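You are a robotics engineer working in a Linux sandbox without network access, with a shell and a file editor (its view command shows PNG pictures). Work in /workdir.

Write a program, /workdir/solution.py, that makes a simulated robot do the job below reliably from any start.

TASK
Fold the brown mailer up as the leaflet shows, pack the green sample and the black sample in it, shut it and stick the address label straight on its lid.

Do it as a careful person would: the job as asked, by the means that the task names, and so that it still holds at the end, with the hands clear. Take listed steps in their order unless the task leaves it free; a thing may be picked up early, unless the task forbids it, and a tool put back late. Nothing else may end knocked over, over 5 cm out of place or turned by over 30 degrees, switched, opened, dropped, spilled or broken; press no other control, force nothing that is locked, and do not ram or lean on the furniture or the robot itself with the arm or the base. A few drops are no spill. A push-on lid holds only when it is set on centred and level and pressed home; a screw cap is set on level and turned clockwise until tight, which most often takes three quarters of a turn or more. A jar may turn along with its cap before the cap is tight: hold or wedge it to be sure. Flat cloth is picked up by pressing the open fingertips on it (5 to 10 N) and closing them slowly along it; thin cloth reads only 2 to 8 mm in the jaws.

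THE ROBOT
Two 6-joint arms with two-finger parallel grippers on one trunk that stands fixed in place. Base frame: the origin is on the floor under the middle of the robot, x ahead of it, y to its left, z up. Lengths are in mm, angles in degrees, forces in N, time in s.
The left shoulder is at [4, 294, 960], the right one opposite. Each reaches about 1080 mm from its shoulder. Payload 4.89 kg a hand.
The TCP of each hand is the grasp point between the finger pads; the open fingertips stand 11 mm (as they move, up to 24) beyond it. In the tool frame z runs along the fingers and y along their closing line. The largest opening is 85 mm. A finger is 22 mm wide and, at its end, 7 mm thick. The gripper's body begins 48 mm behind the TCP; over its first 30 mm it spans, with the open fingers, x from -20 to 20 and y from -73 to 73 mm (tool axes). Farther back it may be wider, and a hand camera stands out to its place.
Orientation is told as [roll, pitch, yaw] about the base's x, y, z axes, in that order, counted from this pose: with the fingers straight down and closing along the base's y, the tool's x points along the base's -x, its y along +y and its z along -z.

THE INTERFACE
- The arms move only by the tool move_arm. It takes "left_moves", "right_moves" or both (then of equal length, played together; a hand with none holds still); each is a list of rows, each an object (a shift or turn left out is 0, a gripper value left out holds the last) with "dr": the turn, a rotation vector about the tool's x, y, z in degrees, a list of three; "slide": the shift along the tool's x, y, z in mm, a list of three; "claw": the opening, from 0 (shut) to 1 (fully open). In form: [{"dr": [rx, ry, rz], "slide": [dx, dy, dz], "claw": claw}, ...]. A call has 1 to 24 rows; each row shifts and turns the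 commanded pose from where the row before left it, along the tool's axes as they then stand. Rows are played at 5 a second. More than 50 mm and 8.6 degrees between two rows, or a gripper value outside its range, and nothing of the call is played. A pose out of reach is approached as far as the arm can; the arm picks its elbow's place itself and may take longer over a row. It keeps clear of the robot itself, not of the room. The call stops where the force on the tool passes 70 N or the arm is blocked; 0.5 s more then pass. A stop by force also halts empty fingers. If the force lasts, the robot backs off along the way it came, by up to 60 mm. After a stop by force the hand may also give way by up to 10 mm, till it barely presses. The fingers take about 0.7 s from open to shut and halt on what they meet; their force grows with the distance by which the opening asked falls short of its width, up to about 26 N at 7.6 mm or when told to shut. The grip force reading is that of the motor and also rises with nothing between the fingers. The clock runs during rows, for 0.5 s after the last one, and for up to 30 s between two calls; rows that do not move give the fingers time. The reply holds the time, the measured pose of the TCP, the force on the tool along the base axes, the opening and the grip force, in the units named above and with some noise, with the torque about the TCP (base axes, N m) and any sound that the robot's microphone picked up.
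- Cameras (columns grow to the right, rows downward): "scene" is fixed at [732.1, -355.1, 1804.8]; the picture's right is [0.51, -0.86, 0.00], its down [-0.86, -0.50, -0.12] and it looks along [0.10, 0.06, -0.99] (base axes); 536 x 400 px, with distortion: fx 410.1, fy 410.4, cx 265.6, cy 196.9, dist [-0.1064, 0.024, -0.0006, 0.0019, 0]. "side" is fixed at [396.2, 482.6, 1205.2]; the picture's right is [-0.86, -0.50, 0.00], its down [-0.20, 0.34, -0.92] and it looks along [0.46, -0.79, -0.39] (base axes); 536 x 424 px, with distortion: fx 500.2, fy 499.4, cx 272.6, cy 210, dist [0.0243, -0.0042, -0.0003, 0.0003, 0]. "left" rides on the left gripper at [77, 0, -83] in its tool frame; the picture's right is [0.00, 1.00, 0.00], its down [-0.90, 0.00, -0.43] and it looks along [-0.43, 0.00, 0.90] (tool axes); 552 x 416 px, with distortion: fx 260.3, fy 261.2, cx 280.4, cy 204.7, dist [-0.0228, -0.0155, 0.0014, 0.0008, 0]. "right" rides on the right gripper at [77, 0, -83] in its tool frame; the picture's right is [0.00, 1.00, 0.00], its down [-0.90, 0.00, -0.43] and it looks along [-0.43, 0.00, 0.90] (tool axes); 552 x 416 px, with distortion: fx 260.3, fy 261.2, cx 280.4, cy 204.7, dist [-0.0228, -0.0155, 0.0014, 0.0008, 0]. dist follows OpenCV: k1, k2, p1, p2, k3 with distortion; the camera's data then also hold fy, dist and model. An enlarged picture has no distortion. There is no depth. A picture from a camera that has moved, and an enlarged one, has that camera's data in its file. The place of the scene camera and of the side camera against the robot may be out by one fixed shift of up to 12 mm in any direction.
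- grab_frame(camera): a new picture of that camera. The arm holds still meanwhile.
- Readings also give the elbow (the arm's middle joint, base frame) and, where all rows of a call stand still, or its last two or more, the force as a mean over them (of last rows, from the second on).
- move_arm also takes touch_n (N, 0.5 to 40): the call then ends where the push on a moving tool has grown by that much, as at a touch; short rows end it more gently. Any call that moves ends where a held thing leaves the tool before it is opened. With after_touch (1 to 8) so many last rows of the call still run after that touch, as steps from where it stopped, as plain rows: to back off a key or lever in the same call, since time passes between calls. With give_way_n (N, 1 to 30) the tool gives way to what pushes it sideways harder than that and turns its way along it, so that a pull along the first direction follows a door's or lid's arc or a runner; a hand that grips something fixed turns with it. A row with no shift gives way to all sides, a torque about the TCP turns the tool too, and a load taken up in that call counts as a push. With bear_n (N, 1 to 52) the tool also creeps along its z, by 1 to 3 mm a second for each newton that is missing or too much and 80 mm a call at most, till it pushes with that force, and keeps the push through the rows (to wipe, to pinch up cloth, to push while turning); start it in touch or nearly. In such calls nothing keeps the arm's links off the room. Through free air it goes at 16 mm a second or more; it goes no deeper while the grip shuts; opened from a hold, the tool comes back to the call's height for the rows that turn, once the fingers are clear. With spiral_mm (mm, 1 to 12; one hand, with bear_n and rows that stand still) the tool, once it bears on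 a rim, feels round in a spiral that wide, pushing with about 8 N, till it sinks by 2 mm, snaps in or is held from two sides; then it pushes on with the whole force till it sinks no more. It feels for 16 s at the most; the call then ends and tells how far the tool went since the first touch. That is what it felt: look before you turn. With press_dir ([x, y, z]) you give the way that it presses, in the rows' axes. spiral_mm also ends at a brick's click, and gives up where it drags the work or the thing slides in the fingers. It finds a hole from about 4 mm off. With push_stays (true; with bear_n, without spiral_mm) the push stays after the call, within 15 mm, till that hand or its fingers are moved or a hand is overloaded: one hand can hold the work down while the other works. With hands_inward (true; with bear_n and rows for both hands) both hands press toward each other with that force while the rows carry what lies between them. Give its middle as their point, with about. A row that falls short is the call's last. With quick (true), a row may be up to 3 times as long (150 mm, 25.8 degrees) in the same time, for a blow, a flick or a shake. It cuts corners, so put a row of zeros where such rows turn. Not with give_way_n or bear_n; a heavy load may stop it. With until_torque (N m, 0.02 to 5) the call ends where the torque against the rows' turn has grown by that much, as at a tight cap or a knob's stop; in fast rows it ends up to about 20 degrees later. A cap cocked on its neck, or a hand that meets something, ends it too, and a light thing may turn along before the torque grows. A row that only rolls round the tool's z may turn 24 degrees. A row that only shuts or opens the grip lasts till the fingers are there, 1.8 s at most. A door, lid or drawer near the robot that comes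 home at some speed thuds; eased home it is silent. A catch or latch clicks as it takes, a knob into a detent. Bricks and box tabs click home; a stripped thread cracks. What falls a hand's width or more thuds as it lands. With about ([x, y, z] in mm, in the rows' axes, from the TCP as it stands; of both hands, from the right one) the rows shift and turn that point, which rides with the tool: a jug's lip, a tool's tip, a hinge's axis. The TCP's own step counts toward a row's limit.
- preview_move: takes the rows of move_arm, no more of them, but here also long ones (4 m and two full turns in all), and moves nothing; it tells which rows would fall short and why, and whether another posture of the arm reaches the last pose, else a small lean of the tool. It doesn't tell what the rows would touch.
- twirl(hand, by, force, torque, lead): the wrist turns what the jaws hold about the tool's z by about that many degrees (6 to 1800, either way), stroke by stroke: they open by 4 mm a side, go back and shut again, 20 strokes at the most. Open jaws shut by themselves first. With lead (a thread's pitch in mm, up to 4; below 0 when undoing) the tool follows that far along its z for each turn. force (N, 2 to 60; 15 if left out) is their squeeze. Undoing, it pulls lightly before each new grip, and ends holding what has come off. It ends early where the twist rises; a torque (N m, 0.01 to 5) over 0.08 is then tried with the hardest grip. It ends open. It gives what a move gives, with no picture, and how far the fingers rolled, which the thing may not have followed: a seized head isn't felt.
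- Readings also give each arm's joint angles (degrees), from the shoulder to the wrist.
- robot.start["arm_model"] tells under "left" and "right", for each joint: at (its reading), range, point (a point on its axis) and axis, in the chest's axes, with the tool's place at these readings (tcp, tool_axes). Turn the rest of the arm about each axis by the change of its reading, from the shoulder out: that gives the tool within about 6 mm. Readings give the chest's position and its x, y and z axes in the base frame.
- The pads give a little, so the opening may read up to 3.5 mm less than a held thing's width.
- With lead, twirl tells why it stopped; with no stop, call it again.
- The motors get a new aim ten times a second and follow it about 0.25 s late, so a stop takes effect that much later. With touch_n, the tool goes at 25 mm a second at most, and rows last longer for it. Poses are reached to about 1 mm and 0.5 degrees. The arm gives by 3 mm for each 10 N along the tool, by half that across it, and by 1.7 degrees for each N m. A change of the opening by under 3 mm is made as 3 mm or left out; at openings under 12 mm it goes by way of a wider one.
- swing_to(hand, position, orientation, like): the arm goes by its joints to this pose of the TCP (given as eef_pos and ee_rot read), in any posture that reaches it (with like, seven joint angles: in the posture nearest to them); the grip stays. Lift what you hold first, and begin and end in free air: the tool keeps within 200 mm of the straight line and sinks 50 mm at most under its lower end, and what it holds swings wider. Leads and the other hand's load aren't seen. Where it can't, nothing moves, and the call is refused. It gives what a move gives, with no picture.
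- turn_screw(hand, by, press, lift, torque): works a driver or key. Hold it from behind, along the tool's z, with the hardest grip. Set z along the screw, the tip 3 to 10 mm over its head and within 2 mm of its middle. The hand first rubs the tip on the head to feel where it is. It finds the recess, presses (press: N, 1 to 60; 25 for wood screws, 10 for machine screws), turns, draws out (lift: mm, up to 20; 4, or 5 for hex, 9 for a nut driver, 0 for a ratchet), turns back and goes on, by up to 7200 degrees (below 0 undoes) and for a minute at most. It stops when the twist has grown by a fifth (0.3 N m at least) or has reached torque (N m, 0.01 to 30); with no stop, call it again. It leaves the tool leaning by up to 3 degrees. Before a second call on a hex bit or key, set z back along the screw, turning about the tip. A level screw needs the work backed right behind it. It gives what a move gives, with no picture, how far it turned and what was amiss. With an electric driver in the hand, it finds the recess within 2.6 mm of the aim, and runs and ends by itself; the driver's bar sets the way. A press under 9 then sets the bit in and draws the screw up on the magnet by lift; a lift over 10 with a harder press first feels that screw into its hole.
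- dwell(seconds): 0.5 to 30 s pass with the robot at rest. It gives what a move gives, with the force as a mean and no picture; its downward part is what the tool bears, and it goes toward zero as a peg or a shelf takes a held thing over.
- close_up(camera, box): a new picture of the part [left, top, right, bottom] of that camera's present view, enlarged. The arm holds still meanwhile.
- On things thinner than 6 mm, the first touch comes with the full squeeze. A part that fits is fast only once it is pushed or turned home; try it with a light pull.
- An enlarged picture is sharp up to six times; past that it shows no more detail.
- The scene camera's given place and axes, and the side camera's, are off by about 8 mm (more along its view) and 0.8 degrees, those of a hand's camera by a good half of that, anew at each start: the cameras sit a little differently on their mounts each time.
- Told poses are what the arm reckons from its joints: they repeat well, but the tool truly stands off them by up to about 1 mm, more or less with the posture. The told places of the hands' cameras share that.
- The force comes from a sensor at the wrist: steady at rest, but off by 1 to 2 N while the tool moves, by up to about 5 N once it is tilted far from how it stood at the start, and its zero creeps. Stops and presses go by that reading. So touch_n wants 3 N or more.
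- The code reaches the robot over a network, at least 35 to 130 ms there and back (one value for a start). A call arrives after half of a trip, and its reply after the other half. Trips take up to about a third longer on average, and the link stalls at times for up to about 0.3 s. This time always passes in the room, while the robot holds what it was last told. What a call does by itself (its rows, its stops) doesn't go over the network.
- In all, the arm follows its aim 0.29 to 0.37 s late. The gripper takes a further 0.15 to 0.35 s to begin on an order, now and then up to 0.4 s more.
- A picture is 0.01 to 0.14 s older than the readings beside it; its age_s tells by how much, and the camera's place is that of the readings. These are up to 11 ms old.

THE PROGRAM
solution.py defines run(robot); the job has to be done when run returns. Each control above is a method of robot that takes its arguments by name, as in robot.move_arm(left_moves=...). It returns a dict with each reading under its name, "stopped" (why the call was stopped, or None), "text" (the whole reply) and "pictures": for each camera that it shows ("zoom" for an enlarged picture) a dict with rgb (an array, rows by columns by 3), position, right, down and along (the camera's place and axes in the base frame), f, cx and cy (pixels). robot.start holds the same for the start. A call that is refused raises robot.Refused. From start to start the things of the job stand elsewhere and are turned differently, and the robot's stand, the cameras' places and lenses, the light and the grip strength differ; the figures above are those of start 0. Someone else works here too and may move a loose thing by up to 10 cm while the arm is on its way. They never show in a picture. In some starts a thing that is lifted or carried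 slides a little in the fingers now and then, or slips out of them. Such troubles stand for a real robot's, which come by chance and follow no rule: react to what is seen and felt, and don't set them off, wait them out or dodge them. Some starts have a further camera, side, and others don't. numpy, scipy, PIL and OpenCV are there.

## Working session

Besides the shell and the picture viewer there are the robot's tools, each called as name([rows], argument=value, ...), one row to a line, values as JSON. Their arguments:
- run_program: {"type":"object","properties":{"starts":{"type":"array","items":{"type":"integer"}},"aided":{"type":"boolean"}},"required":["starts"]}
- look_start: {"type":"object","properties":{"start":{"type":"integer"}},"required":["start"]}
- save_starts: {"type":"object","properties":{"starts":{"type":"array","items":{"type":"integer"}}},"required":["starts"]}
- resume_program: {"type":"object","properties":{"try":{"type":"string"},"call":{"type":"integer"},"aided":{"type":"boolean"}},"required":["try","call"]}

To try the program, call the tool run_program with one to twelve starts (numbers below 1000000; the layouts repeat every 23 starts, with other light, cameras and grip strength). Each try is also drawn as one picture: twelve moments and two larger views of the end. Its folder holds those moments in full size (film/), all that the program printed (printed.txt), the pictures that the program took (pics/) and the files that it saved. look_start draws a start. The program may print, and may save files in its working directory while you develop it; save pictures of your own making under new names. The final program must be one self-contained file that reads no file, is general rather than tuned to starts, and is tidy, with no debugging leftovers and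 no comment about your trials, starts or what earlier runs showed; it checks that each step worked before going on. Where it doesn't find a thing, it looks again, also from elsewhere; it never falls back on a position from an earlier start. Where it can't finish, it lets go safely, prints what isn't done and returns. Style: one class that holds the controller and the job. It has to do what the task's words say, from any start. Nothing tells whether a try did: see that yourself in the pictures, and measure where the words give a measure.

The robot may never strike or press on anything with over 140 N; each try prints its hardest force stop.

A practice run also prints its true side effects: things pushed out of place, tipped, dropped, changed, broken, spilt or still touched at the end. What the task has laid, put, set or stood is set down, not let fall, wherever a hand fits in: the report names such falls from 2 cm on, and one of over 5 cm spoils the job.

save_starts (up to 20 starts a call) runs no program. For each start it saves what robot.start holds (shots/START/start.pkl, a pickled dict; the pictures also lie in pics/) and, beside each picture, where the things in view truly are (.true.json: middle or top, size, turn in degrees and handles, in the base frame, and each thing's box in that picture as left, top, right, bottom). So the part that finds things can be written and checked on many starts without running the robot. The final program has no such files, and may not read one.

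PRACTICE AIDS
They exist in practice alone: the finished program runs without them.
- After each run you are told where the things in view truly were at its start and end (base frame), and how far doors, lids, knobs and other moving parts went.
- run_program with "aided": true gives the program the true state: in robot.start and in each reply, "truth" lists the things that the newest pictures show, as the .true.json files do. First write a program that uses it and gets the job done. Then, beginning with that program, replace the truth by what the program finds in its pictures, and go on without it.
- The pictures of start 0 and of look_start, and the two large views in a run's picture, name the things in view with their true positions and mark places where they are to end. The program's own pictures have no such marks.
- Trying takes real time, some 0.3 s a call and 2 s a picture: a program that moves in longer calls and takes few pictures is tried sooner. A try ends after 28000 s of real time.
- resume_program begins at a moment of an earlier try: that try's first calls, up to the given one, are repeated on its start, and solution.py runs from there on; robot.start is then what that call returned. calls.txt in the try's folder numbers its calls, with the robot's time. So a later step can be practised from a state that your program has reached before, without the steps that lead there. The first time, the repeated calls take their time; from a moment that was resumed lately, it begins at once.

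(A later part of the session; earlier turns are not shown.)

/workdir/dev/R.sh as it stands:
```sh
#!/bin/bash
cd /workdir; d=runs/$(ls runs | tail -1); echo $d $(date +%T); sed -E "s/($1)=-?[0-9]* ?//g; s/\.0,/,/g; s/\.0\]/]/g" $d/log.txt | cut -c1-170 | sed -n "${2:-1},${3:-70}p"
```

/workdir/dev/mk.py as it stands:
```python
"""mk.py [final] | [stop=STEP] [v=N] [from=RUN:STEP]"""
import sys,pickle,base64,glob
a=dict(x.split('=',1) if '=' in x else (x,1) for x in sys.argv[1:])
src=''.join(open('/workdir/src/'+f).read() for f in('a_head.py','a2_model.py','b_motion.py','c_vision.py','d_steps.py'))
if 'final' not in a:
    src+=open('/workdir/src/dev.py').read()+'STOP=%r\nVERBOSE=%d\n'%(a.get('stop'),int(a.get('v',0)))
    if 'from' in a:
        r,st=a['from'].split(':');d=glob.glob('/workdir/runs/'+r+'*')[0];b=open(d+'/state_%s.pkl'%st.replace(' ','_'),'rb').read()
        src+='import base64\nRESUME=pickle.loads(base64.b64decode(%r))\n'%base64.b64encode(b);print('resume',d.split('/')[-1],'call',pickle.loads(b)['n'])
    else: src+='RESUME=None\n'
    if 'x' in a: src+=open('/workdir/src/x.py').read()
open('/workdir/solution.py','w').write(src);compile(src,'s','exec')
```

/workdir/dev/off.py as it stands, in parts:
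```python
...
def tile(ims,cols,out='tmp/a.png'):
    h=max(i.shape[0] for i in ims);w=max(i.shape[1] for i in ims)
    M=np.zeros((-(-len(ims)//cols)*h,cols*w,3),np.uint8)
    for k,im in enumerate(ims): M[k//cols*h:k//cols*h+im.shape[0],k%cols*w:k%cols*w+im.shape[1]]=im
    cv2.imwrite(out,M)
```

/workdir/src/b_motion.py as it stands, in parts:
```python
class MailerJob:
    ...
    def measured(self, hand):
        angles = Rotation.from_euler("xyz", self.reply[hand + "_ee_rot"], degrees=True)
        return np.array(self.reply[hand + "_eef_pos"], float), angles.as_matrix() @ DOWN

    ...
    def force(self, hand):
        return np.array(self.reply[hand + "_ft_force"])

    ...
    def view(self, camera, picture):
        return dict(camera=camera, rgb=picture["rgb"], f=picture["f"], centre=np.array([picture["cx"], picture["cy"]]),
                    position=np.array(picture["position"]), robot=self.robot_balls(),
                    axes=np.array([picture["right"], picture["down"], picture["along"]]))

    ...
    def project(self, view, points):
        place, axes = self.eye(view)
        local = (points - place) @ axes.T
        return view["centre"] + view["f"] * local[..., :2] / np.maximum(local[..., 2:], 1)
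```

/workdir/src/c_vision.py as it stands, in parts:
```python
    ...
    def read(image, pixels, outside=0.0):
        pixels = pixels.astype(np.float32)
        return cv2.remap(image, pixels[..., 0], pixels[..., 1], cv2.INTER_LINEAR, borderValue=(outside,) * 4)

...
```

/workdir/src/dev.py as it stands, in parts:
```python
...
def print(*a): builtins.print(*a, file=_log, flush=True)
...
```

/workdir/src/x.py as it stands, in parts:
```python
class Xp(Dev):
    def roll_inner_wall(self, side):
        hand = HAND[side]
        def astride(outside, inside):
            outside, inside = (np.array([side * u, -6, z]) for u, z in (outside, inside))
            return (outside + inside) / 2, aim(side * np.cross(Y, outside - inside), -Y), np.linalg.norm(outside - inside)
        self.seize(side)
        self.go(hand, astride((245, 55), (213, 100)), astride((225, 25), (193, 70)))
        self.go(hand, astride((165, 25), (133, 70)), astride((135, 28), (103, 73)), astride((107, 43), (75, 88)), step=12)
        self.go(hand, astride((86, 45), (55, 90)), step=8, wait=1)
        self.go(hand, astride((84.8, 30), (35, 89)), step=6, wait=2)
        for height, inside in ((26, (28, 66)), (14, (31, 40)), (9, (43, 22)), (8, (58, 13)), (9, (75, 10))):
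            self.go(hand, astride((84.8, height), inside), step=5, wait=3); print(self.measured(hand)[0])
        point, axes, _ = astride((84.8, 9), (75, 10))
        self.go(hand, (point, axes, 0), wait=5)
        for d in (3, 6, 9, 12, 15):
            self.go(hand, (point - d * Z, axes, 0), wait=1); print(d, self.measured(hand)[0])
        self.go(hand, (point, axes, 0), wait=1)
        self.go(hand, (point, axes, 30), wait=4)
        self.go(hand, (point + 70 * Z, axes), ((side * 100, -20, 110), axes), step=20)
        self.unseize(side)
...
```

resume_program(try="044_start38", call=357, aided=true)

```text
start 38: the program ran to its end; ended at 606 s after 34 calls; force stops 0; side effects: none; picture: runs/047_start38/film.png
truly, at the start (base frame, mm): brown mailer middle [723.0, -459.0, 731.0], turned -101.0 degrees; green sample middle [676.0, -246.0, 738.0], turned 6.0 degrees; brown mailer inside top [727.0, -459.0, 733.0], turned -101.0 degrees; black sample middle [705.0, -75.0, 738.0], turned -22.0 degrees; address label middle [760.0, -758.0, 806.0], turned -73.0 degrees; brown mailer right front ear middle [636.0, -541.0, 731.0], turned to -0.0 degrees (shut 90.0, open 0.0); brown mailer front wall middle [654.0, -445.0, 731.0], turned to 0.0 degrees (shut 90.0, open 0.0); brown mailer left inner wall middle [758.0, -284.0, 731.0], turned to -0.0 degrees (shut 90.0, open 0.0); brown mailer right outer wall middle [701.0, -569.0, 731.0], turned to -0.0 degrees (shut 90.0, open 0.0); brown mailer right wall top middle [695.0, -602.0, 731.0], turned to -0.0 degrees (shut 90.0, open 0.0); brown mailer left front ear middle [674.0, -349.0, 731.0], turned to -0.0 degrees (shut 90.0, open 0.0); brown mailer right inner wall middle [689.0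, -633.0, 731.0], turned to -0.0 degrees (shut 90.0, open 0.0); brown mailer left wall top middle [752.0, -315.0, 731.0], turned to -0.0 degrees (shut 90.0, open 0.0); brown mailer left outer wall middle [745.0, -348.0, 731.0], turned to -0.0 degrees (shut 90.0, open 0.0)
truly, at the end (base frame, mm): brown mailer middle [658.0, -151.0, 731.0], turned -90.0 degrees; green sample middle [858.0, 108.0, 738.0], turned 0.0 degrees; brown mailer inside top [662.0, -151.0, 733.0], turned -90.0 degrees; black sample middle [758.0, 107.0, 738.0], turned 0.0 degrees; address label middle [760.0, -758.0, 806.0], turned -73.0 degrees; brown mailer left wall top middle [658.0, -71.0, 791.0], turned to 77.0 degrees (shut 90.0, open 0.0); brown mailer right wall top middle [658.0, -231.0, 790.0], turned to 92.6 degrees (shut 90.0, open 0.0); brown mailer left lid wing middle [703.0, -58.0, 829.0], turned to -0.8 degrees (shut 90.0, open 0.0); brown mailer right lid wing middle [704.0, -244.0, 829.0], turned to 0.0 degrees (shut 90.0, open 0.0); brown mailer left front ear middle [634.0, -71.0, 759.0], turned to 89.3 degrees (shut 90.0, open 0.0); brown mailer left outer wall middle [658.0, -68.0, 761.0], turned to 89.7 degrees (shut 90.0, open 0.0); brown mailer right outer wall middle [658.0, -235.0, 761.0], turned to 89.5 degrees (shut 90.0, open 0.0); brown mailer left inner wall middle [658.0, -75.0, 763.0], turned to 102.1 degrees (shut 90.0, open 0.0); brown mailer right inner wall middle [658.0, -227.0, 762.0], turned to 86.7 degrees (shut 90.0, open 0.0); brown mailer left back ear middle [682.0, -71.0, 760.0], turned to 89.3 degrees (shut 90.0, open 0.0); brown mailer right back ear middle [683.0, -231.0, 760.0], turned to 89.3 degrees (shut 90.0, open 0.0)
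truly, parts that move: brown mailer right front ear turns from 90 (shut) to 0 (open) degrees: -0 at the start, -0 to -0 on the way, -0 at the end; brown mailer front wall turns from 90 (shut) to 0 (open) degrees: 0 at the start, 0 to 90.3 on the way, 90.1 at the end; brown mailer left inner wall turns from 90 (shut) to 0 (open) degrees: -0 at the start, -0 to 110 on the way, 102.1 at the end; brown mailer right outer wall turns from 90 (shut) to 0 (open) degrees: -0 at the start, -0 to 89.5 on the way, 89.5 at the end; brown mailer right wall top turns from 90 (shut) to 0 (open) degrees: -0 at the start, -0 to 92.7 on the way, 92.6 at the end; brown mailer left front ear turns from 90 (shut) to 0 (open) degrees: -0 at the start, -0 to 90.1 on the way, 89.3 at the end; brown mailer right inner wall turns from 90 (shut) to 0 (open) degrees: -0 at the start, -0 to 86.7 on the way, 86.7 at the end; brown mailer left wall top turns from 90 (shut) to 0 (open) degrees: -0 at the start, -0.1 to 98.5 on the way, 77 at the end
```

```bash
cd /workdir; dev/R.sh "RFE|RBE|RIW|ROW|RWTt|LBE|LFE|FW|BW" 8 45
```

```text
runs/047_start38 21:01:59
    #371 {'l': [-3, -0, 2]} [2.8, 78] [658 -151 732 y-90 t0] LIW=12 LOW=90 LWTt=48 
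    #372 {'l': [-2, 0, 1]} [2.8, 68.8] [658 -151 732 y-90 t0] LIW=11 LOW=90 LWTt=74 
[651.8 -85.4 790.7]
    #373 {'l': [-2, 5, 6]} [3.2, 60.4] [658 -152 732 y-91 t0] LIW=13 LOW=88 LWTt=98 
[653.2 -84.1 777.8]
    #374 {'l': [-0, 8, 11]} [3.2, 44] [658 -153 732 y-91 t0] LIW=39 LOW=88 LWTt=98 
[653.6 -78.2 772.2]
    #375 {'l': [1, 9, 13]} [3.6, 28] [658 -155 732 y-92 t0] LIW=62 LLW=3 LOW=89 LWTt=98 
[654.9 -73.7 770.8]
    #376 {'l': [2, -3, 17]} [3.6, 15.6] [658 -153 731 y-92 t0] LIW=100 LOW=89 LWTt=73 
[654.5 -71.3 773.8]
    #377 {'l': [2, -3, 17]} [3.6, 15.2] [658 -153 731 y-92 t0] LIW=100 LOW=89 LWTt=73 
    #378 {'l': [0, -2, 22]} [3.6, 15.2] [658 -153 731 y-92 t0] LIW=100 LOW=89 LWTt=73 
3 [654.5 -71.3 773.8]
    #379 {'l': [-2, -1, 28]} [3.6, 15.2] [658 -153 731 y-92 t0] LIW=100 LOW=89 LWTt=73 
6 [654.5 -71.3 773.6]
    #380 {'l': [-4, 0, 34]} [3.6, 15.2] [658 -153 731 y-92 t0] LIW=100 LOW=89 LWTt=73 
9 [654.5 -71.3 772.7]
    #381 {'l': [-4, 1, 38]} [3.6, 15.2] [658 -153 731 y-92 t0] LIW=100 LOW=89 LWTt=73 
12 [654.5 -71.5 772.2]
    #382 {'l': [-3, -1, 18]} [3.2, 12.8] [658 -151 732 y-90 t1] LIW=106 LOW=90 LWTt=71 
15 [652.7 -70.  757.2]
    #383 {'l': [1, -2, -9]} [3.2, 11.6] [658 -150 735 y-89 t0] LIW=110 LOW=90 LWTt=70 
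    #384 {'l': [-2, -1, 1]} [2.8, 30.4] [658 -151 732 y-90 t0] LIW=103 LOW=90 LWTt=76 
    #385 {'l': [-1, -0, -0]} [2.8, 30.4] [658 -151 732 y-90 t0] LIW=102 LWTt=77 
    #386 {'r': [-0, 1, 1]} [30, 30.4] [658 -151 731 y-90 t0] LIW=102 LWTt=77 
    #387 {'r': [0, 0, 0]} [30, 30.4] [658 -151 731 y-90 t0] LIW=102 LOW=90 LWTt=77 
    #388 {'r': [-0, 2, 0], 'l': [-3, -0, -1]} [0, 0] [658 -151 731 y-90 t0] LIW=102 LOW=90 LWTt=77 
  #391 t606 locate d60 y-151 yaw-89.9 err(-0.3 0.4 0.1) m0.97 /93 /87 LOW=89/90 LWTt=84/77 LIW=95/102
The mailer is folded, packed, shut and labelled.
```

```bash
cd /workdir; python3 - <<'E'
p='src/x.py';s=open(p).read()
s=s.replace("step=5, wait=3); print(self.measured(hand)[0])","""step=5, wait=3); print(self.measured(hand)[0], self.force(hand), np.array(self.reply[hand+'_moment'])*1000, self.force('right'))
            for cam in ('side', 'scene'):
                if cam in self.robot.start['pictures'] or cam=='side':
                    try:
                        p=self.robot.grab_frame(camera=cam)['pictures'][cam];c=self.project(dict(self.view('scene',p)),np.array([[658,-90,800.]]))[0];r=90 if cam=='side' else 50
                        cv2.imwrite('x_%s_%02d.png'%(cam,inside[0]),self.robot.close_up(camera=cam,box=[int(c[0]-r),int(c[1]-r),int(c[0]+r),int(c[1]+r)])['pictures']['zoom']['rgb'][:,:,::-1])
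                    except Exception as e: print(e)
            cv2.imwrite('x_r_%02d.png'%inside[0],self.robot.grab_frame(camera='right')['pictures']['right']['rgb'][:,:,::-1])""")
s=s.replace("for d in (3, 6, 9, 12, 15)","for d in ()")
open(p,'w').write(s)
E
python3 dev/mk.py from="044_start38:left inner wall" stop="back wall upright" v=2 x; sed -n 1,200p dev/geo.py | grep -n "def hand" -A22 | head -40
```

```text
resume 044_start38 call 357
```

resume_program(try="044_start38", call=357, aided=true)

```text
start 38: the program ran to its end; ended at 751 s after 215 calls; force stops 0; side effects: none; picture: runs/048_start38/film.png
truly, at the start (base frame, mm): brown mailer middle [723.0, -459.0, 731.0], turned -101.0 degrees; green sample middle [676.0, -246.0, 738.0], turned 6.0 degrees; brown mailer inside top [727.0, -459.0, 733.0], turned -101.0 degrees; black sample middle [705.0, -75.0, 738.0], turned -22.0 degrees; address label middle [760.0, -758.0, 806.0], turned -73.0 degrees; brown mailer right front ear middle [636.0, -541.0, 731.0], turned to -0.0 degrees (shut 90.0, open 0.0); brown mailer front wall middle [654.0, -445.0, 731.0], turned to 0.0 degrees (shut 90.0, open 0.0); brown mailer left inner wall middle [758.0, -284.0, 731.0], turned to -0.0 degrees (shut 90.0, open 0.0); brown mailer right outer wall middle [701.0, -569.0, 731.0], turned to -0.0 degrees (shut 90.0, open 0.0); brown mailer right wall top middle [695.0, -602.0, 731.0], turned to -0.0 degrees (shut 90.0, open 0.0); brown mailer left front ear middle [674.0, -349.0, 731.0], turned to -0.0 degrees (shut 90.0, open 0.0); brown mailer right inner wall middle [689.0, -633.0, 731.0], turned to -0.0 degrees (shut 90.0, open 0.0); brown mailer left wall top middle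 [752.0, -315.0, 731.0], turned to -0.0 degrees (shut 90.0, open 0.0); brown mailer left outer wall middle [745.0, -348.0, 731.0], turned to -0.0 degrees (shut 90.0, open 0.0)
truly, at the end (base frame, mm): brown mailer middle [604.0, -26.0, 731.0], turned -83.0 degrees; green sample middle [858.0, 108.0, 738.0], turned 0.0 degrees; brown mailer inside top [608.0, -25.0, 733.0], turned -83.0 degrees; black sample middle [758.0, 107.0, 738.0], turned 0.0 degrees; address label middle [760.0, -758.0, 806.0], turned -73.0 degrees; brown mailer left inner wall middle [592.0, 76.0, 802.0], turned to 72.3 degrees (shut 90.0, open 0.0); brown mailer left lid wing middle [634.0, 71.0, 829.0], turned to 0.0 degrees (shut 90.0, open 0.0); brown mailer tuck flap middle [644.0, -21.0, 896.0], turned to 0.9 degrees (shut 90.0, open 0.0); brown mailer left wall top middle [590.0, 97.0, 780.0], turned to 16.8 degrees (shut 90.0, open 0.0); brown mailer left front ear middle [571.0, 52.0, 759.0], turned to 87.2 degrees (shut 90.0, open 0.0); brown mailer lid middle [644.0, -21.0, 830.0], turned to -0.2 degrees (shut 90.0, open 0.0); brown mailer left outer wall middle [592.0, 76.0, 754.0], turned to 49.7 degrees (shut 90.0, open 0.0); brown mailer left back ear middle [618.0, 58.0, 759.0], turned to 85.4 degrees (shut 90.0, open 0.0); brown mailer front wall middle [563.0, -30.0, 761.0], turned to 90.5 degrees (shut 90.0, open 0.0); brown mailer back wall middle [645.0, -21.0, 761.0], turned to 90.5 degrees (shut 90.0, open 0.0); brown mailer right wall top middle [613.0, -105.0, 790.0], turned to 92.3 degrees (shut 90.0, open 0.0)
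truly, parts that move: brown mailer right front ear turns from 90 (shut) to 0 (open) degrees: -0 at the start, -0 to 89.3 on the way, 89.3 at the end; brown mailer front wall turns from 90 (shut) to 0 (open) degrees: 0 at the start, 0 to 90.6 on the way, 90.5 at the end; brown mailer left inner wall turns from 90 (shut) to 0 (open) degrees: -0 at the start, -0 to 123.7 on the way, 72.3 at the end; brown mailer right outer wall turns from 90 (shut) to 0 (open) degrees: -0 at the start, -0 to 89.5 on the way, 89.5 at the end; brown mailer right wall top turns from 90 (shut) to 0 (open) degrees: -0 at the start, -0 to 92.7 on the way, 92.3 at the end; brown mailer left front ear turns from 90 (shut) to 0 (open) degrees: -0 at the start, -0 to 90.1 on the way, 87.2 at the end; brown mailer right inner wall turns from 90 (shut) to 0 (open) degrees: -0 at the start, -0 to 87 on the way, 87 at the end; brown mailer left wall top turns from 90 (shut) to 0 (open) degrees: -0 at the start, -0.1 to 98.6 on the way, 16.8 at the end
```

```bash
cd /workdir; dev/R.sh "RFE|RBE|RIW|ROW|RWTt|LBE|LFE|FW|BW" 8 26; d=runs/$(ls runs | tail -1); ls $d/x_*; rm -f tmp/a.png; python3 - <<E
exec(open('/workdir/dev/off.py').read())
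tile([cv2.resize(cv2.imread(f),(400,400)) for f in sorted(glob.glob('$d/x_*')) if f[-6:-4] in('31','43','58')],3)
E
```

```text
runs/048_start38 21:09:06
    #371 {'l': [-2, -0, 2]} [2.8, 78] [659 -151 731 y-90 t0] LIW=11 LOW=90 LWTt=50 
    #372 {'l': [-1, -1, 2]} [2.8, 68.4] [659 -151 731 y-90 t0] LIW=11 LOW=90 LWTt=74 
[652.1 -85.1 790.1] [-1.  -0.6  1.9] [ 100. -110.  120.] [0.5 0.3 2.6]
    #373 {'l': [-1, 5, 7]} [3.2, 60.4] [659 -152 731 y-90 t0] LIW=14 LOW=88 LWTt=99 
[653.7 -83.2 777.2] [-1.1  5.1  7.4] [ -30. -440.  410.] [ 0.3 -1.7  2.7]
    #374 {'l': [-1, 8, 11]} [3.2, 44.8] [659 -153 731 y-91 t0] LIW=38 LOW=88 LWTt=98 
[654.2 -78.3 772.1] [-1.2  8.3 11.3] [-580. -680.  540.] [ 0.4 -3.4  2.9]
    #375 {'l': [-0, 11, 14]} [3.2, 28.4] [659 -154 731 y-91 t0] LIW=62 LOW=89 LWTt=98 
[654.5 -72.9 770.6] [-0.3 11.1 13.7] [-1200.  -820.   740.] [ 0.1 -5.4  2.4]
    #376 {'l': [1, -5, 17]} [3.6, 16.8] [659 -154 731 y-91 t0] LIW=94 LOW=89 LWTt=76 
[654.6 -72.5 773.7] [ 1.3 -4.6 16.9] [-1270.  -740.   280.] [ 0.2 -2.6  2.9]
    #377 {'l': [1, -5, 19]} [3.6, 15.6] [659 -154 731 y-91 t0] LIW=98 LOW=89 LWTt=74 
    #378 {'l': [1, -5, 19]} [3.6, 15.2] [659 -154 731 y-91 t0] LIW=99 LOW=89 LWTt=74 
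    #379 {'l': [-1, 1, 19]} [3.2, 30] [659 -154 731 y-91 t0] LIW=99 LOW=89 LWTt=73 
    #380 {'l': [-1, 0, -0]} [2.8, 30] [659 -151 732 y-90 t0] LIW=57 LOW=52 LWTt=57 
    #381 {'r': [-0, 1, 1]} [30, 30] [658 -151 731 y-90 t0] LIW=57 LOW=52 LWTt=57 
    #382 {'r': [0, 1, -0]} [30, 30] [658 -151 731 y-90 t0] LIW=57 LOW=52 LWTt=57 
    #383 {'r': [-0, 2, -0], 'l': [-2, -0, -0]} [0, 0] [658 -151 731 y-90 t0] LIW=57 LOW=52 LWTt=57 
  #386 t603 locate d60 y-151 yaw-89.6 err(0.4 0.3 0.4) m0.97 /93 /87 LOW=51/52 LWTt=74/57 LIW=43/57
runs/048_start38/x_r_28.png
runs/048_start38/x_r_31.png
runs/048_start38/x_r_43.png
runs/048_start38/x_r_58.png
runs/048_start38/x_r_75.png
runs/048_start38/x_scene_28.png
runs/048_start38/x_scene_31.png
runs/048_start38/x_scene_43.png
runs/048_start38/x_scene_58.png
runs/048_start38/x_scene_75.png
runs/048_start38/x_side_28.png
runs/048_start38/x_side_31.png
runs/048_start38/x_side_43.png
runs/048_start38/x_side_58.png
runs/048_start38/x_side_75.png
```

View /workdir/tmp/a.png

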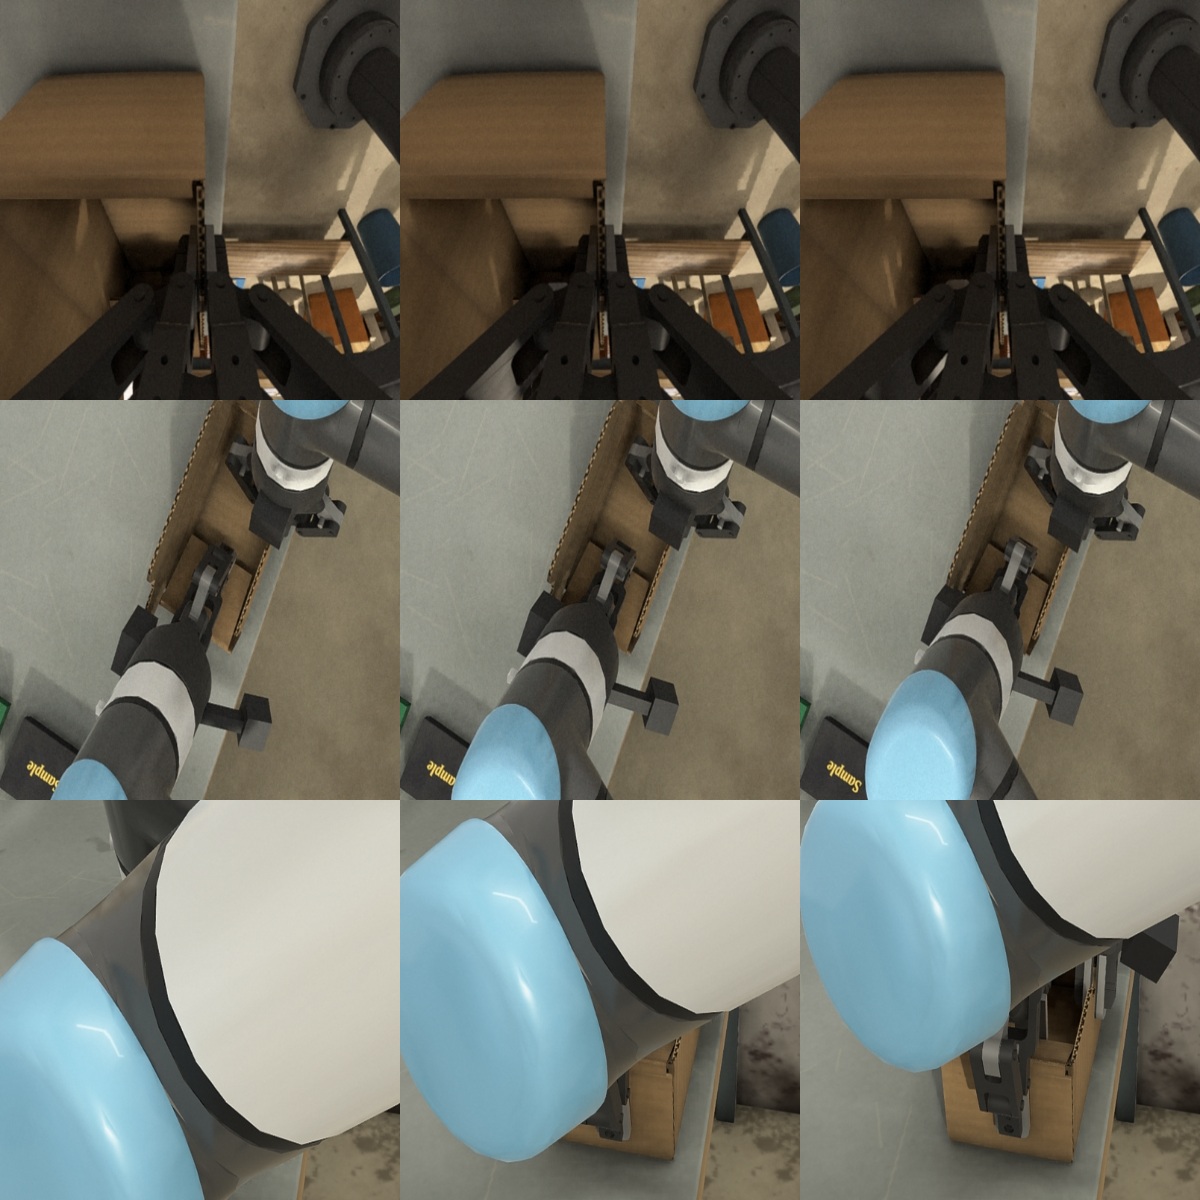

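```bash
cd /workdir && ls && wc -l src/*
```

```text
dev
pics
runs
shots
solution.py
src
start0
tmp
   54 src/a2_model.py
   53 src/a_head.py
  205 src/b_motion.py
  198 src/c_vision.py
  606 src/d_steps.py
   85 src/dev.py
   31 src/x.py
 1232 total
```

```bash
cd /workdir && cat src/a_head.py src/a2_model.py src/b_motion.py
```

```text
"""Folds a die-cut mailer, packs two samples in it, shuts it and sticks a label on its lid.

Lengths are in mm, angles in degrees and forces in N. The mailer's own frame has its origin
on the table under the middle of its floor, u along the front wall, v toward the lid and z up.
"""
import itertools
import re

import cv2
import numpy as np
from scipy.spatial.transform import Rotation

X, Y, Z = np.eye(3)
DOWN = np.diag([-1.0, 1.0, -1.0])
HAND = {1: "right", -1: "left"}


def sin(angle):
    return np.sin(np.radians(angle))


def cos(angle):
    return np.cos(np.radians(angle))


def wrap(angle, period=360):
    return (angle + period / 2) % period - period / 2


def unit(vector):
    return np.asarray(vector, float) / np.linalg.norm(vector)


def turn(axis, angle):
    return cv2.Rodrigues(unit(axis) * np.radians(angle))[0]


def aim(fingers, camera_side):
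    """Tool axes with the fingers along one vector and the hand camera toward the other."""
    z = unit(fingers)
    x = unit(camera_side - z * (z @ camera_side))
    return np.stack([x, np.cross(z, x), z], 1)


def lean(side, outward, forward=0, camera_side=-Y):
    """Tool axes with the fingers down, the hand leaning out to one side of the mailer and toward its front."""
    return aim(-side * X * np.tan(np.radians(outward)) + Y * np.tan(np.radians(forward)) - Z, camera_side)


def tip_length(opening):
    """How far the fingertips stand beyond the TCP."""
    return np.sqrt(57.5 ** 2 - (opening / 2 - 5.7) ** 2) - 33.4


def strip(half, near, far):
    return [(-half, near), (half, near), (half, far), (-half, far)]


def die_cut():
    """The blank: for each panel its parent, the point and axis of its hinge, and its outline."""
    tuck = [(68.5, 180.1), (68.5, 216), (64, 227), (55, 233), (45, 234.5)]
    ear = [(79.9, 45), (118, 45), (118, 83.5), (94, 98.7), (79.9, 99)]
    wing = [(72, 104), (91, 108), (108, 120), (122.7, 137), (122.7, 157), (72, 175)]
    panels = {
        "floor": (None, None, None, strip(83.3, -41.5, 41.5)),
        "front wall": ("floor", -41.5 * Y, -X, strip(79.9, -100.7, -41.5)),
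        "back wall": ("floor", 41.5 * Y, X, strip(79.9, 41.5, 100.6)),
        "lid": ("back wall", 100.6 * Y, X, strip(73, 100.6, 180.1)),
        "tuck flap": ("lid", 180.1 * Y, X, tuck + [(-u, v) for u, v in tuck[::-1]]),
    }
    for side, name in HAND.items():
        for panel, parent, hinge, outline in (
                ("front ear", "front wall", 79.9, [(u, -v) for u, v in ear]),
                ("back ear", "back wall", 79.9, ear),
                ("lid wing", "lid", 72, wing),
                ("outer wall", "floor", 83.3, [(83.3, -43.2), (142.4, -43.2), (142.4, 43.2), (83.3, 43.2)]),
                ("wall top", name + " outer wall", 142.4, [(142.4, -40), (149.1, -40), (149.1, 40), (142.4, 40)]),
                ("inner wall", name + " wall top", 149.1, [(149.1, -39.2), (207, -36.2), (207, 36.2), (149.1, 39.2)])):
            panels[f"{name} {panel}"] = (parent, side * hinge * X, -side * Y, [(side * u, v) for u, v in outline])
    return panels


def slab(length, width):
    return {"floor": (None, None, None, strip(length / 2, -width / 2, width / 2))}


def rim(outline):
    """A convex outline's corners; and points along it with the direction there and the way outward."""
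    corners = np.c_[np.array(outline, float), np.zeros(len(outline))]
    points = []
    for a, b in zip(corners, np.roll(corners, -1, 0)):
        along = unit(b - a)
        outward = np.cross(along, Z) * np.sign(np.cross(along, Z) @ (a - corners.mean(0)))
        count = int(np.linalg.norm(b - a) / 5)
        points += [(a + (b - a) * (i + 1) / (count + 1), along, outward) for i in range(count)]
    return corners, np.array(points)


SAMPLES = ("green sample", "black sample")
PANELS = {"mailer": die_cut(), "label": slab(85, 40), "feeder": slab(119, 119), **{kind: slab(80, 54) for kind in SAMPLES}}
THICKNESS = {"mailer": 2.9, "label": 0.2, "feeder": 75.0, **{kind: 17.0 for kind in SAMPLES}}
RIMS = {kind: {name: rim(panel[3]) for name, panel in panels.items()} for kind, panels in PANELS.items()}
HINGES = list(PANELS["mailer"])[1:]
POSE = {"x": 15, "y": 15, "yaw": 5}
FEEDER_HEIGHT = 75.7
WORK_Y = -150


class MailerJob:
    """The controller and the job. A step that goes wrong raises RuntimeError; one that keeps going wrong, TimeoutError."""

    def __init__(self, robot):
        self.robot = robot
        self.reply = robot.start
        self.command = {hand: self.measured(hand) for hand in HAND.values()}
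        self.opening = {hand: min(85.0, robot.start[hand + "_opening"]) for hand in HAND.values()}
        self.clicks = 0
        self.loaded = None
        self.table, self.edge = 730.0, 0.0
        self.grey = {}
        self.mount = {camera: np.zeros(6) for camera in ("scene", "left", "right")}
        self.shape = dict.fromkeys(HINGES, 0.0)
        self.box = dict(self.shape, kind="mailer", x=780.0, y=-300.0, z=0.0, yaw=0.0)

    # ------------------------------------------------------------------ motion

    def call(self, control, **arguments):
        reply = getattr(self.robot, control)(**arguments)
        if "left_eef_pos" in reply:
            self.reply = reply
        self.clicks += reply["text"].count("click")
        return reply

    def measured(self, hand):
        angles = Rotation.from_euler("xyz", self.reply[hand + "_ee_rot"], degrees=True)
        return np.array(self.reply[hand + "_eef_pos"], float), angles.as_matrix() @ DOWN

    def resync(self):
        """With both hands in free air, takes the poses that are read as those from which the next rows start."""
        self.command = {hand: self.measured(hand) for hand in HAND.values()}

    def force(self, hand):
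        return np.array(self.reply[hand + "_ft_force"])

    def gap(self, hand):
        return self.reply[hand + "_opening"]

    def tip(self, hand):
        place, axes = self.command[hand]
        return place + axes[:, 2] * tip_length(self.opening[hand])

    def rows(self, hand, way, step):
        """Cuts a way of (fingertip, axes, opening) into rows; None or a missing item is kept."""
        (place, axes), opening = self.command[hand], self.opening[hand]
        tip, result = self.tip(hand), []
        for point in way:
            given = tuple(point) + (None,) * (3 - len(point))
            goal = [old if new is None else new for old, new in zip((tip, axes, opening), given)]
            twist = Rotation.from_matrix(axes.T @ goal[1]).as_rotvec()
            shift = goal[0] - goal[1][:, 2] * tip_length(goal[2]) - place
            count = int(max(np.linalg.norm(shift) / step, np.degrees(np.linalg.norm(twist)) / 8) + 0.999) or 1
            for i in range(1, count + 1):
                row = {"dr": (np.degrees(twist) / count).tolist(), "slide": (axes.T @ shift / count).tolist()}
                width = opening + (goal[2] - opening) * i / count
                if goal[2] != opening:
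                    row["claw"] = float(np.clip(width / 85, 0, 1))
                place, axes = place + shift / count, axes @ cv2.Rodrigues(twist / count)[0]
                result.append((row, place, axes, width))
            tip, opening = np.array(goal[0], float), goal[2]
        return result

    def move_both(self, ways, step=40, wait=0, **options):
        """Takes the hands along their ways at once. Tells whether a touch ended the move."""
        plans = {hand: self.rows(hand, way, step) for hand, way in ways.items()}
        length = max(map(len, plans.values())) + wait
        for plan in plans.values():
            plan += [({"dr": [0, 0, 0], "slide": [0, 0, 0]},) + plan[-1][1:]] * (length - len(plan))
        for first in range(0, length, 24):
            moves = {hand + "_moves": [entry[0] for entry in plan[first:first + 24]] for hand, plan in plans.items()}
            reply = self.call("move_arm", **moves, **options)
            stop, short = reply["stopped"], "out of reach" in reply["text"]
            found = re.search(r"stopped in row (\d+)", reply["text"])
            last = first + int(found.group(1)) - 1 if stop and found else min(first + 24, length) - 1
            for hand, plan in plans.items():
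                self.command[hand] = self.measured(hand) if stop or short else plan[last][1:3]
                self.opening[hand] = plan[last][3]
            off = max(np.linalg.norm(self.command[hand][0] - plan[last][1]) for hand, plan in plans.items())
            if stop and "left the tool" in stop:
                if self.loaded:
                    self.loaded = None
                    raise RuntimeError("the load slipped out of the fingers")
            elif stop and "touch_n" in options and "blocked" not in stop:
                return True
            elif stop or off > 8:
                raise RuntimeError(stop or "a pose was out of reach")
            if stop or short and last < length - 1:
                rest = {hand: [(place + axes[:, 2] * tip_length(width), axes, width) for _, place, axes, width in plan[last:]]
                        for hand, plan in plans.items()}
                return self.move_both(rest, 45, 0, **options)
        return False

    def move(self, hand, *way, **options):
        return self.move_both({hand: way}, **options)

    def placed(self, thing, *way):
        """A way that is given in a thing's own frame, in the base frame."""
        axes, origin = turn(Z, thing["yaw"]), np.array([thing["x"], thing["y"], self.table + thing["z"]])
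        return [(origin + axes @ point[0], axes @ point[1], *point[2:]) for point in way]

    def held_as(self, hand, thing):
        """The hand's fingertip and axes in a thing's own frame."""
        origin, axes = self.placed(thing, (np.zeros(3), np.eye(3)))[0]
        return axes.T @ (self.tip(hand) - origin), axes.T @ self.command[hand][1]

    def go(self, hand, *way, **options):
        """Moves along a way in the mailer's frame, with whichever long wall is nearer taken as the front."""
        return self.move(hand, *self.placed(dict(self.box, yaw=wrap(self.box["yaw"] + 90, 180) - 90), *way), **options)

    def nudge(self, hand, shift, **options):
        return self.move(hand, (self.tip(hand) + shift,), **options)

    def grip(self, hand, opening, wait=4):
        """Sets the opening with the TCP at rest and returns the opening that is read."""
        place, axes = self.command[hand]
        self.move(hand, (place + axes[:, 2] * tip_length(opening), axes, opening), wait=wait)
        return self.gap(hand)

    def bear(self, hand, point, axes, force):
        """Holds the mailer down at a point of its frame, with the push straight down."""
        self.go(hand, (point + 8 * Z, axes), wait=2)
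        before = self.force(hand)
        self.go(hand, (point - force / 2.4 * Z - 3 * Y, axes), step=6, wait=2)
        push = self.force(hand) - before
        if push[2] < force / 3:
            raise RuntimeError("the fingers found nothing to hold down")
        self.nudge(hand, push * (1, 1, 0) / 3, wait=2)

    @staticmethod
    def aside(hand):
        """Where a hand waits: out of the overhead view, with its camera on the workplace."""
        side = 1 if hand == "right" else -1
        return np.array([490.0, -150 - side * 235, 965]), aim([0.5, side * 0.6, -0.62], -X), 0

    def stand_aside(self):
        ways = {hand: [self.aside(hand)] for hand in HAND.values() if np.linalg.norm(self.tip(hand) - self.aside(hand)[0]) > 5}
        if ways:
            self.move_both(ways, wait=1)
        self.resync()

    def let_go(self):
        """Sets down what is carried, frees the fingers and draws both hands back."""
        def try_to(move, *arguments, **options):
            try:
                move(*arguments, **options)
            except RuntimeError as trouble:
                print(f"Drawing back: {trouble}")

        for hand in HAND.values():
            if self.loaded == hand:
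                try_to(self.nudge, hand, (self.table - self.tip(hand)[2]) * Z, touch_n=6)
                self.loaded = None
            if self.tip(hand)[2] < self.table + 200:
                if self.gap(hand) > self.opening[hand] + 1.5:
                    try_to(self.grip, hand, min(85, self.gap(hand) + 20))
                back = -180 * X if self.tip(hand)[2] < self.table - 8 else -110 * self.command[hand][1][:, 2]
                try_to(self.nudge, hand, back, step=25)
                try_to(self.nudge, hand, max(self.table + 220 - self.tip(hand)[2], 0) * Z)
        try_to(self.stand_aside)

    # ------------------------------------------------------------------ pictures

    def picture(self, camera, points=None):
        """An undistorted picture; of the scene camera, enlarged to the given points."""
        first = self.robot.start["pictures"][camera]
        height, width = first["rgb"].shape[:2]
        box = [0, 0, width - 1, height - 1]
        if points is not None:
            pixels = self.project(self.view(camera, first), points)
            box = np.clip(np.r_[pixels.min(0), pixels.max(0)], 0, box[2:] * 2).astype(int).tolist()
        return self.develop(self.view(camera, self.call("close_up", camera=camera, box=box)["pictures"]["zoom"]))

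    def view(self, camera, picture):
        return dict(camera=camera, rgb=picture["rgb"], f=picture["f"], centre=np.array([picture["cx"], picture["cy"]]),
                    position=np.array(picture["position"]), robot=self.robot_balls(),
                    axes=np.array([picture["right"], picture["down"], picture["along"]]))

    def robot_balls(self):
        """Balls (x, y, z, radius) that cover the hands and the forearms."""
        balls = []
        for hand in HAND.values():
            place, axes = self.measured(hand)
            half = max(self.gap(hand), 0) / 2
            end = tip_length(2 * half)
            local = [(0, 0, -85, 48), (0, 0, -130, 48), (0, 0, -180, 60), (0, 0, -240, 80), (45, 0, -90, 22), (77, 0, -90, 28)]
            for s in (1, -1):
                local += [(0, s * (half + 4), end - 7, 15), (0, s * (half + 6), end - 22, 16), (0, s * (half + 9), end - 38, 20),
                          (0, s * (half + 17), end - 56, 25), (0, s * (half / 2 + 32), end - 78, 27), (0, s * (half / 2 + 8), end - 68, 24)]
            balls += [np.r_[place + axes @ ball[:3], ball[3]] for ball in np.array(local, float)]
            wrist, elbow = place - 240 * axes[:, 2], np.array(self.reply[hand + "_elbow"])
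            balls += [np.r_[wrist + (elbow - wrist) * t, 125 - 50 * t] for t in (0.2, 0.4, 0.6, 0.8, 1)]
        return np.array(balls)

    def eye(self, view):
        """The camera's place and axes, corrected for the way it sits on its mount."""
        mount = self.mount[view["camera"]]
        return view["position"] + mount[:3] @ view["axes"], cv2.Rodrigues(np.radians(mount[3:]))[0] @ view["axes"]

    def project(self, view, points):
        place, axes = self.eye(view)
        local = (points - place) @ axes.T
        return view["centre"] + view["f"] * local[..., :2] / np.maximum(local[..., 2:], 1)
```

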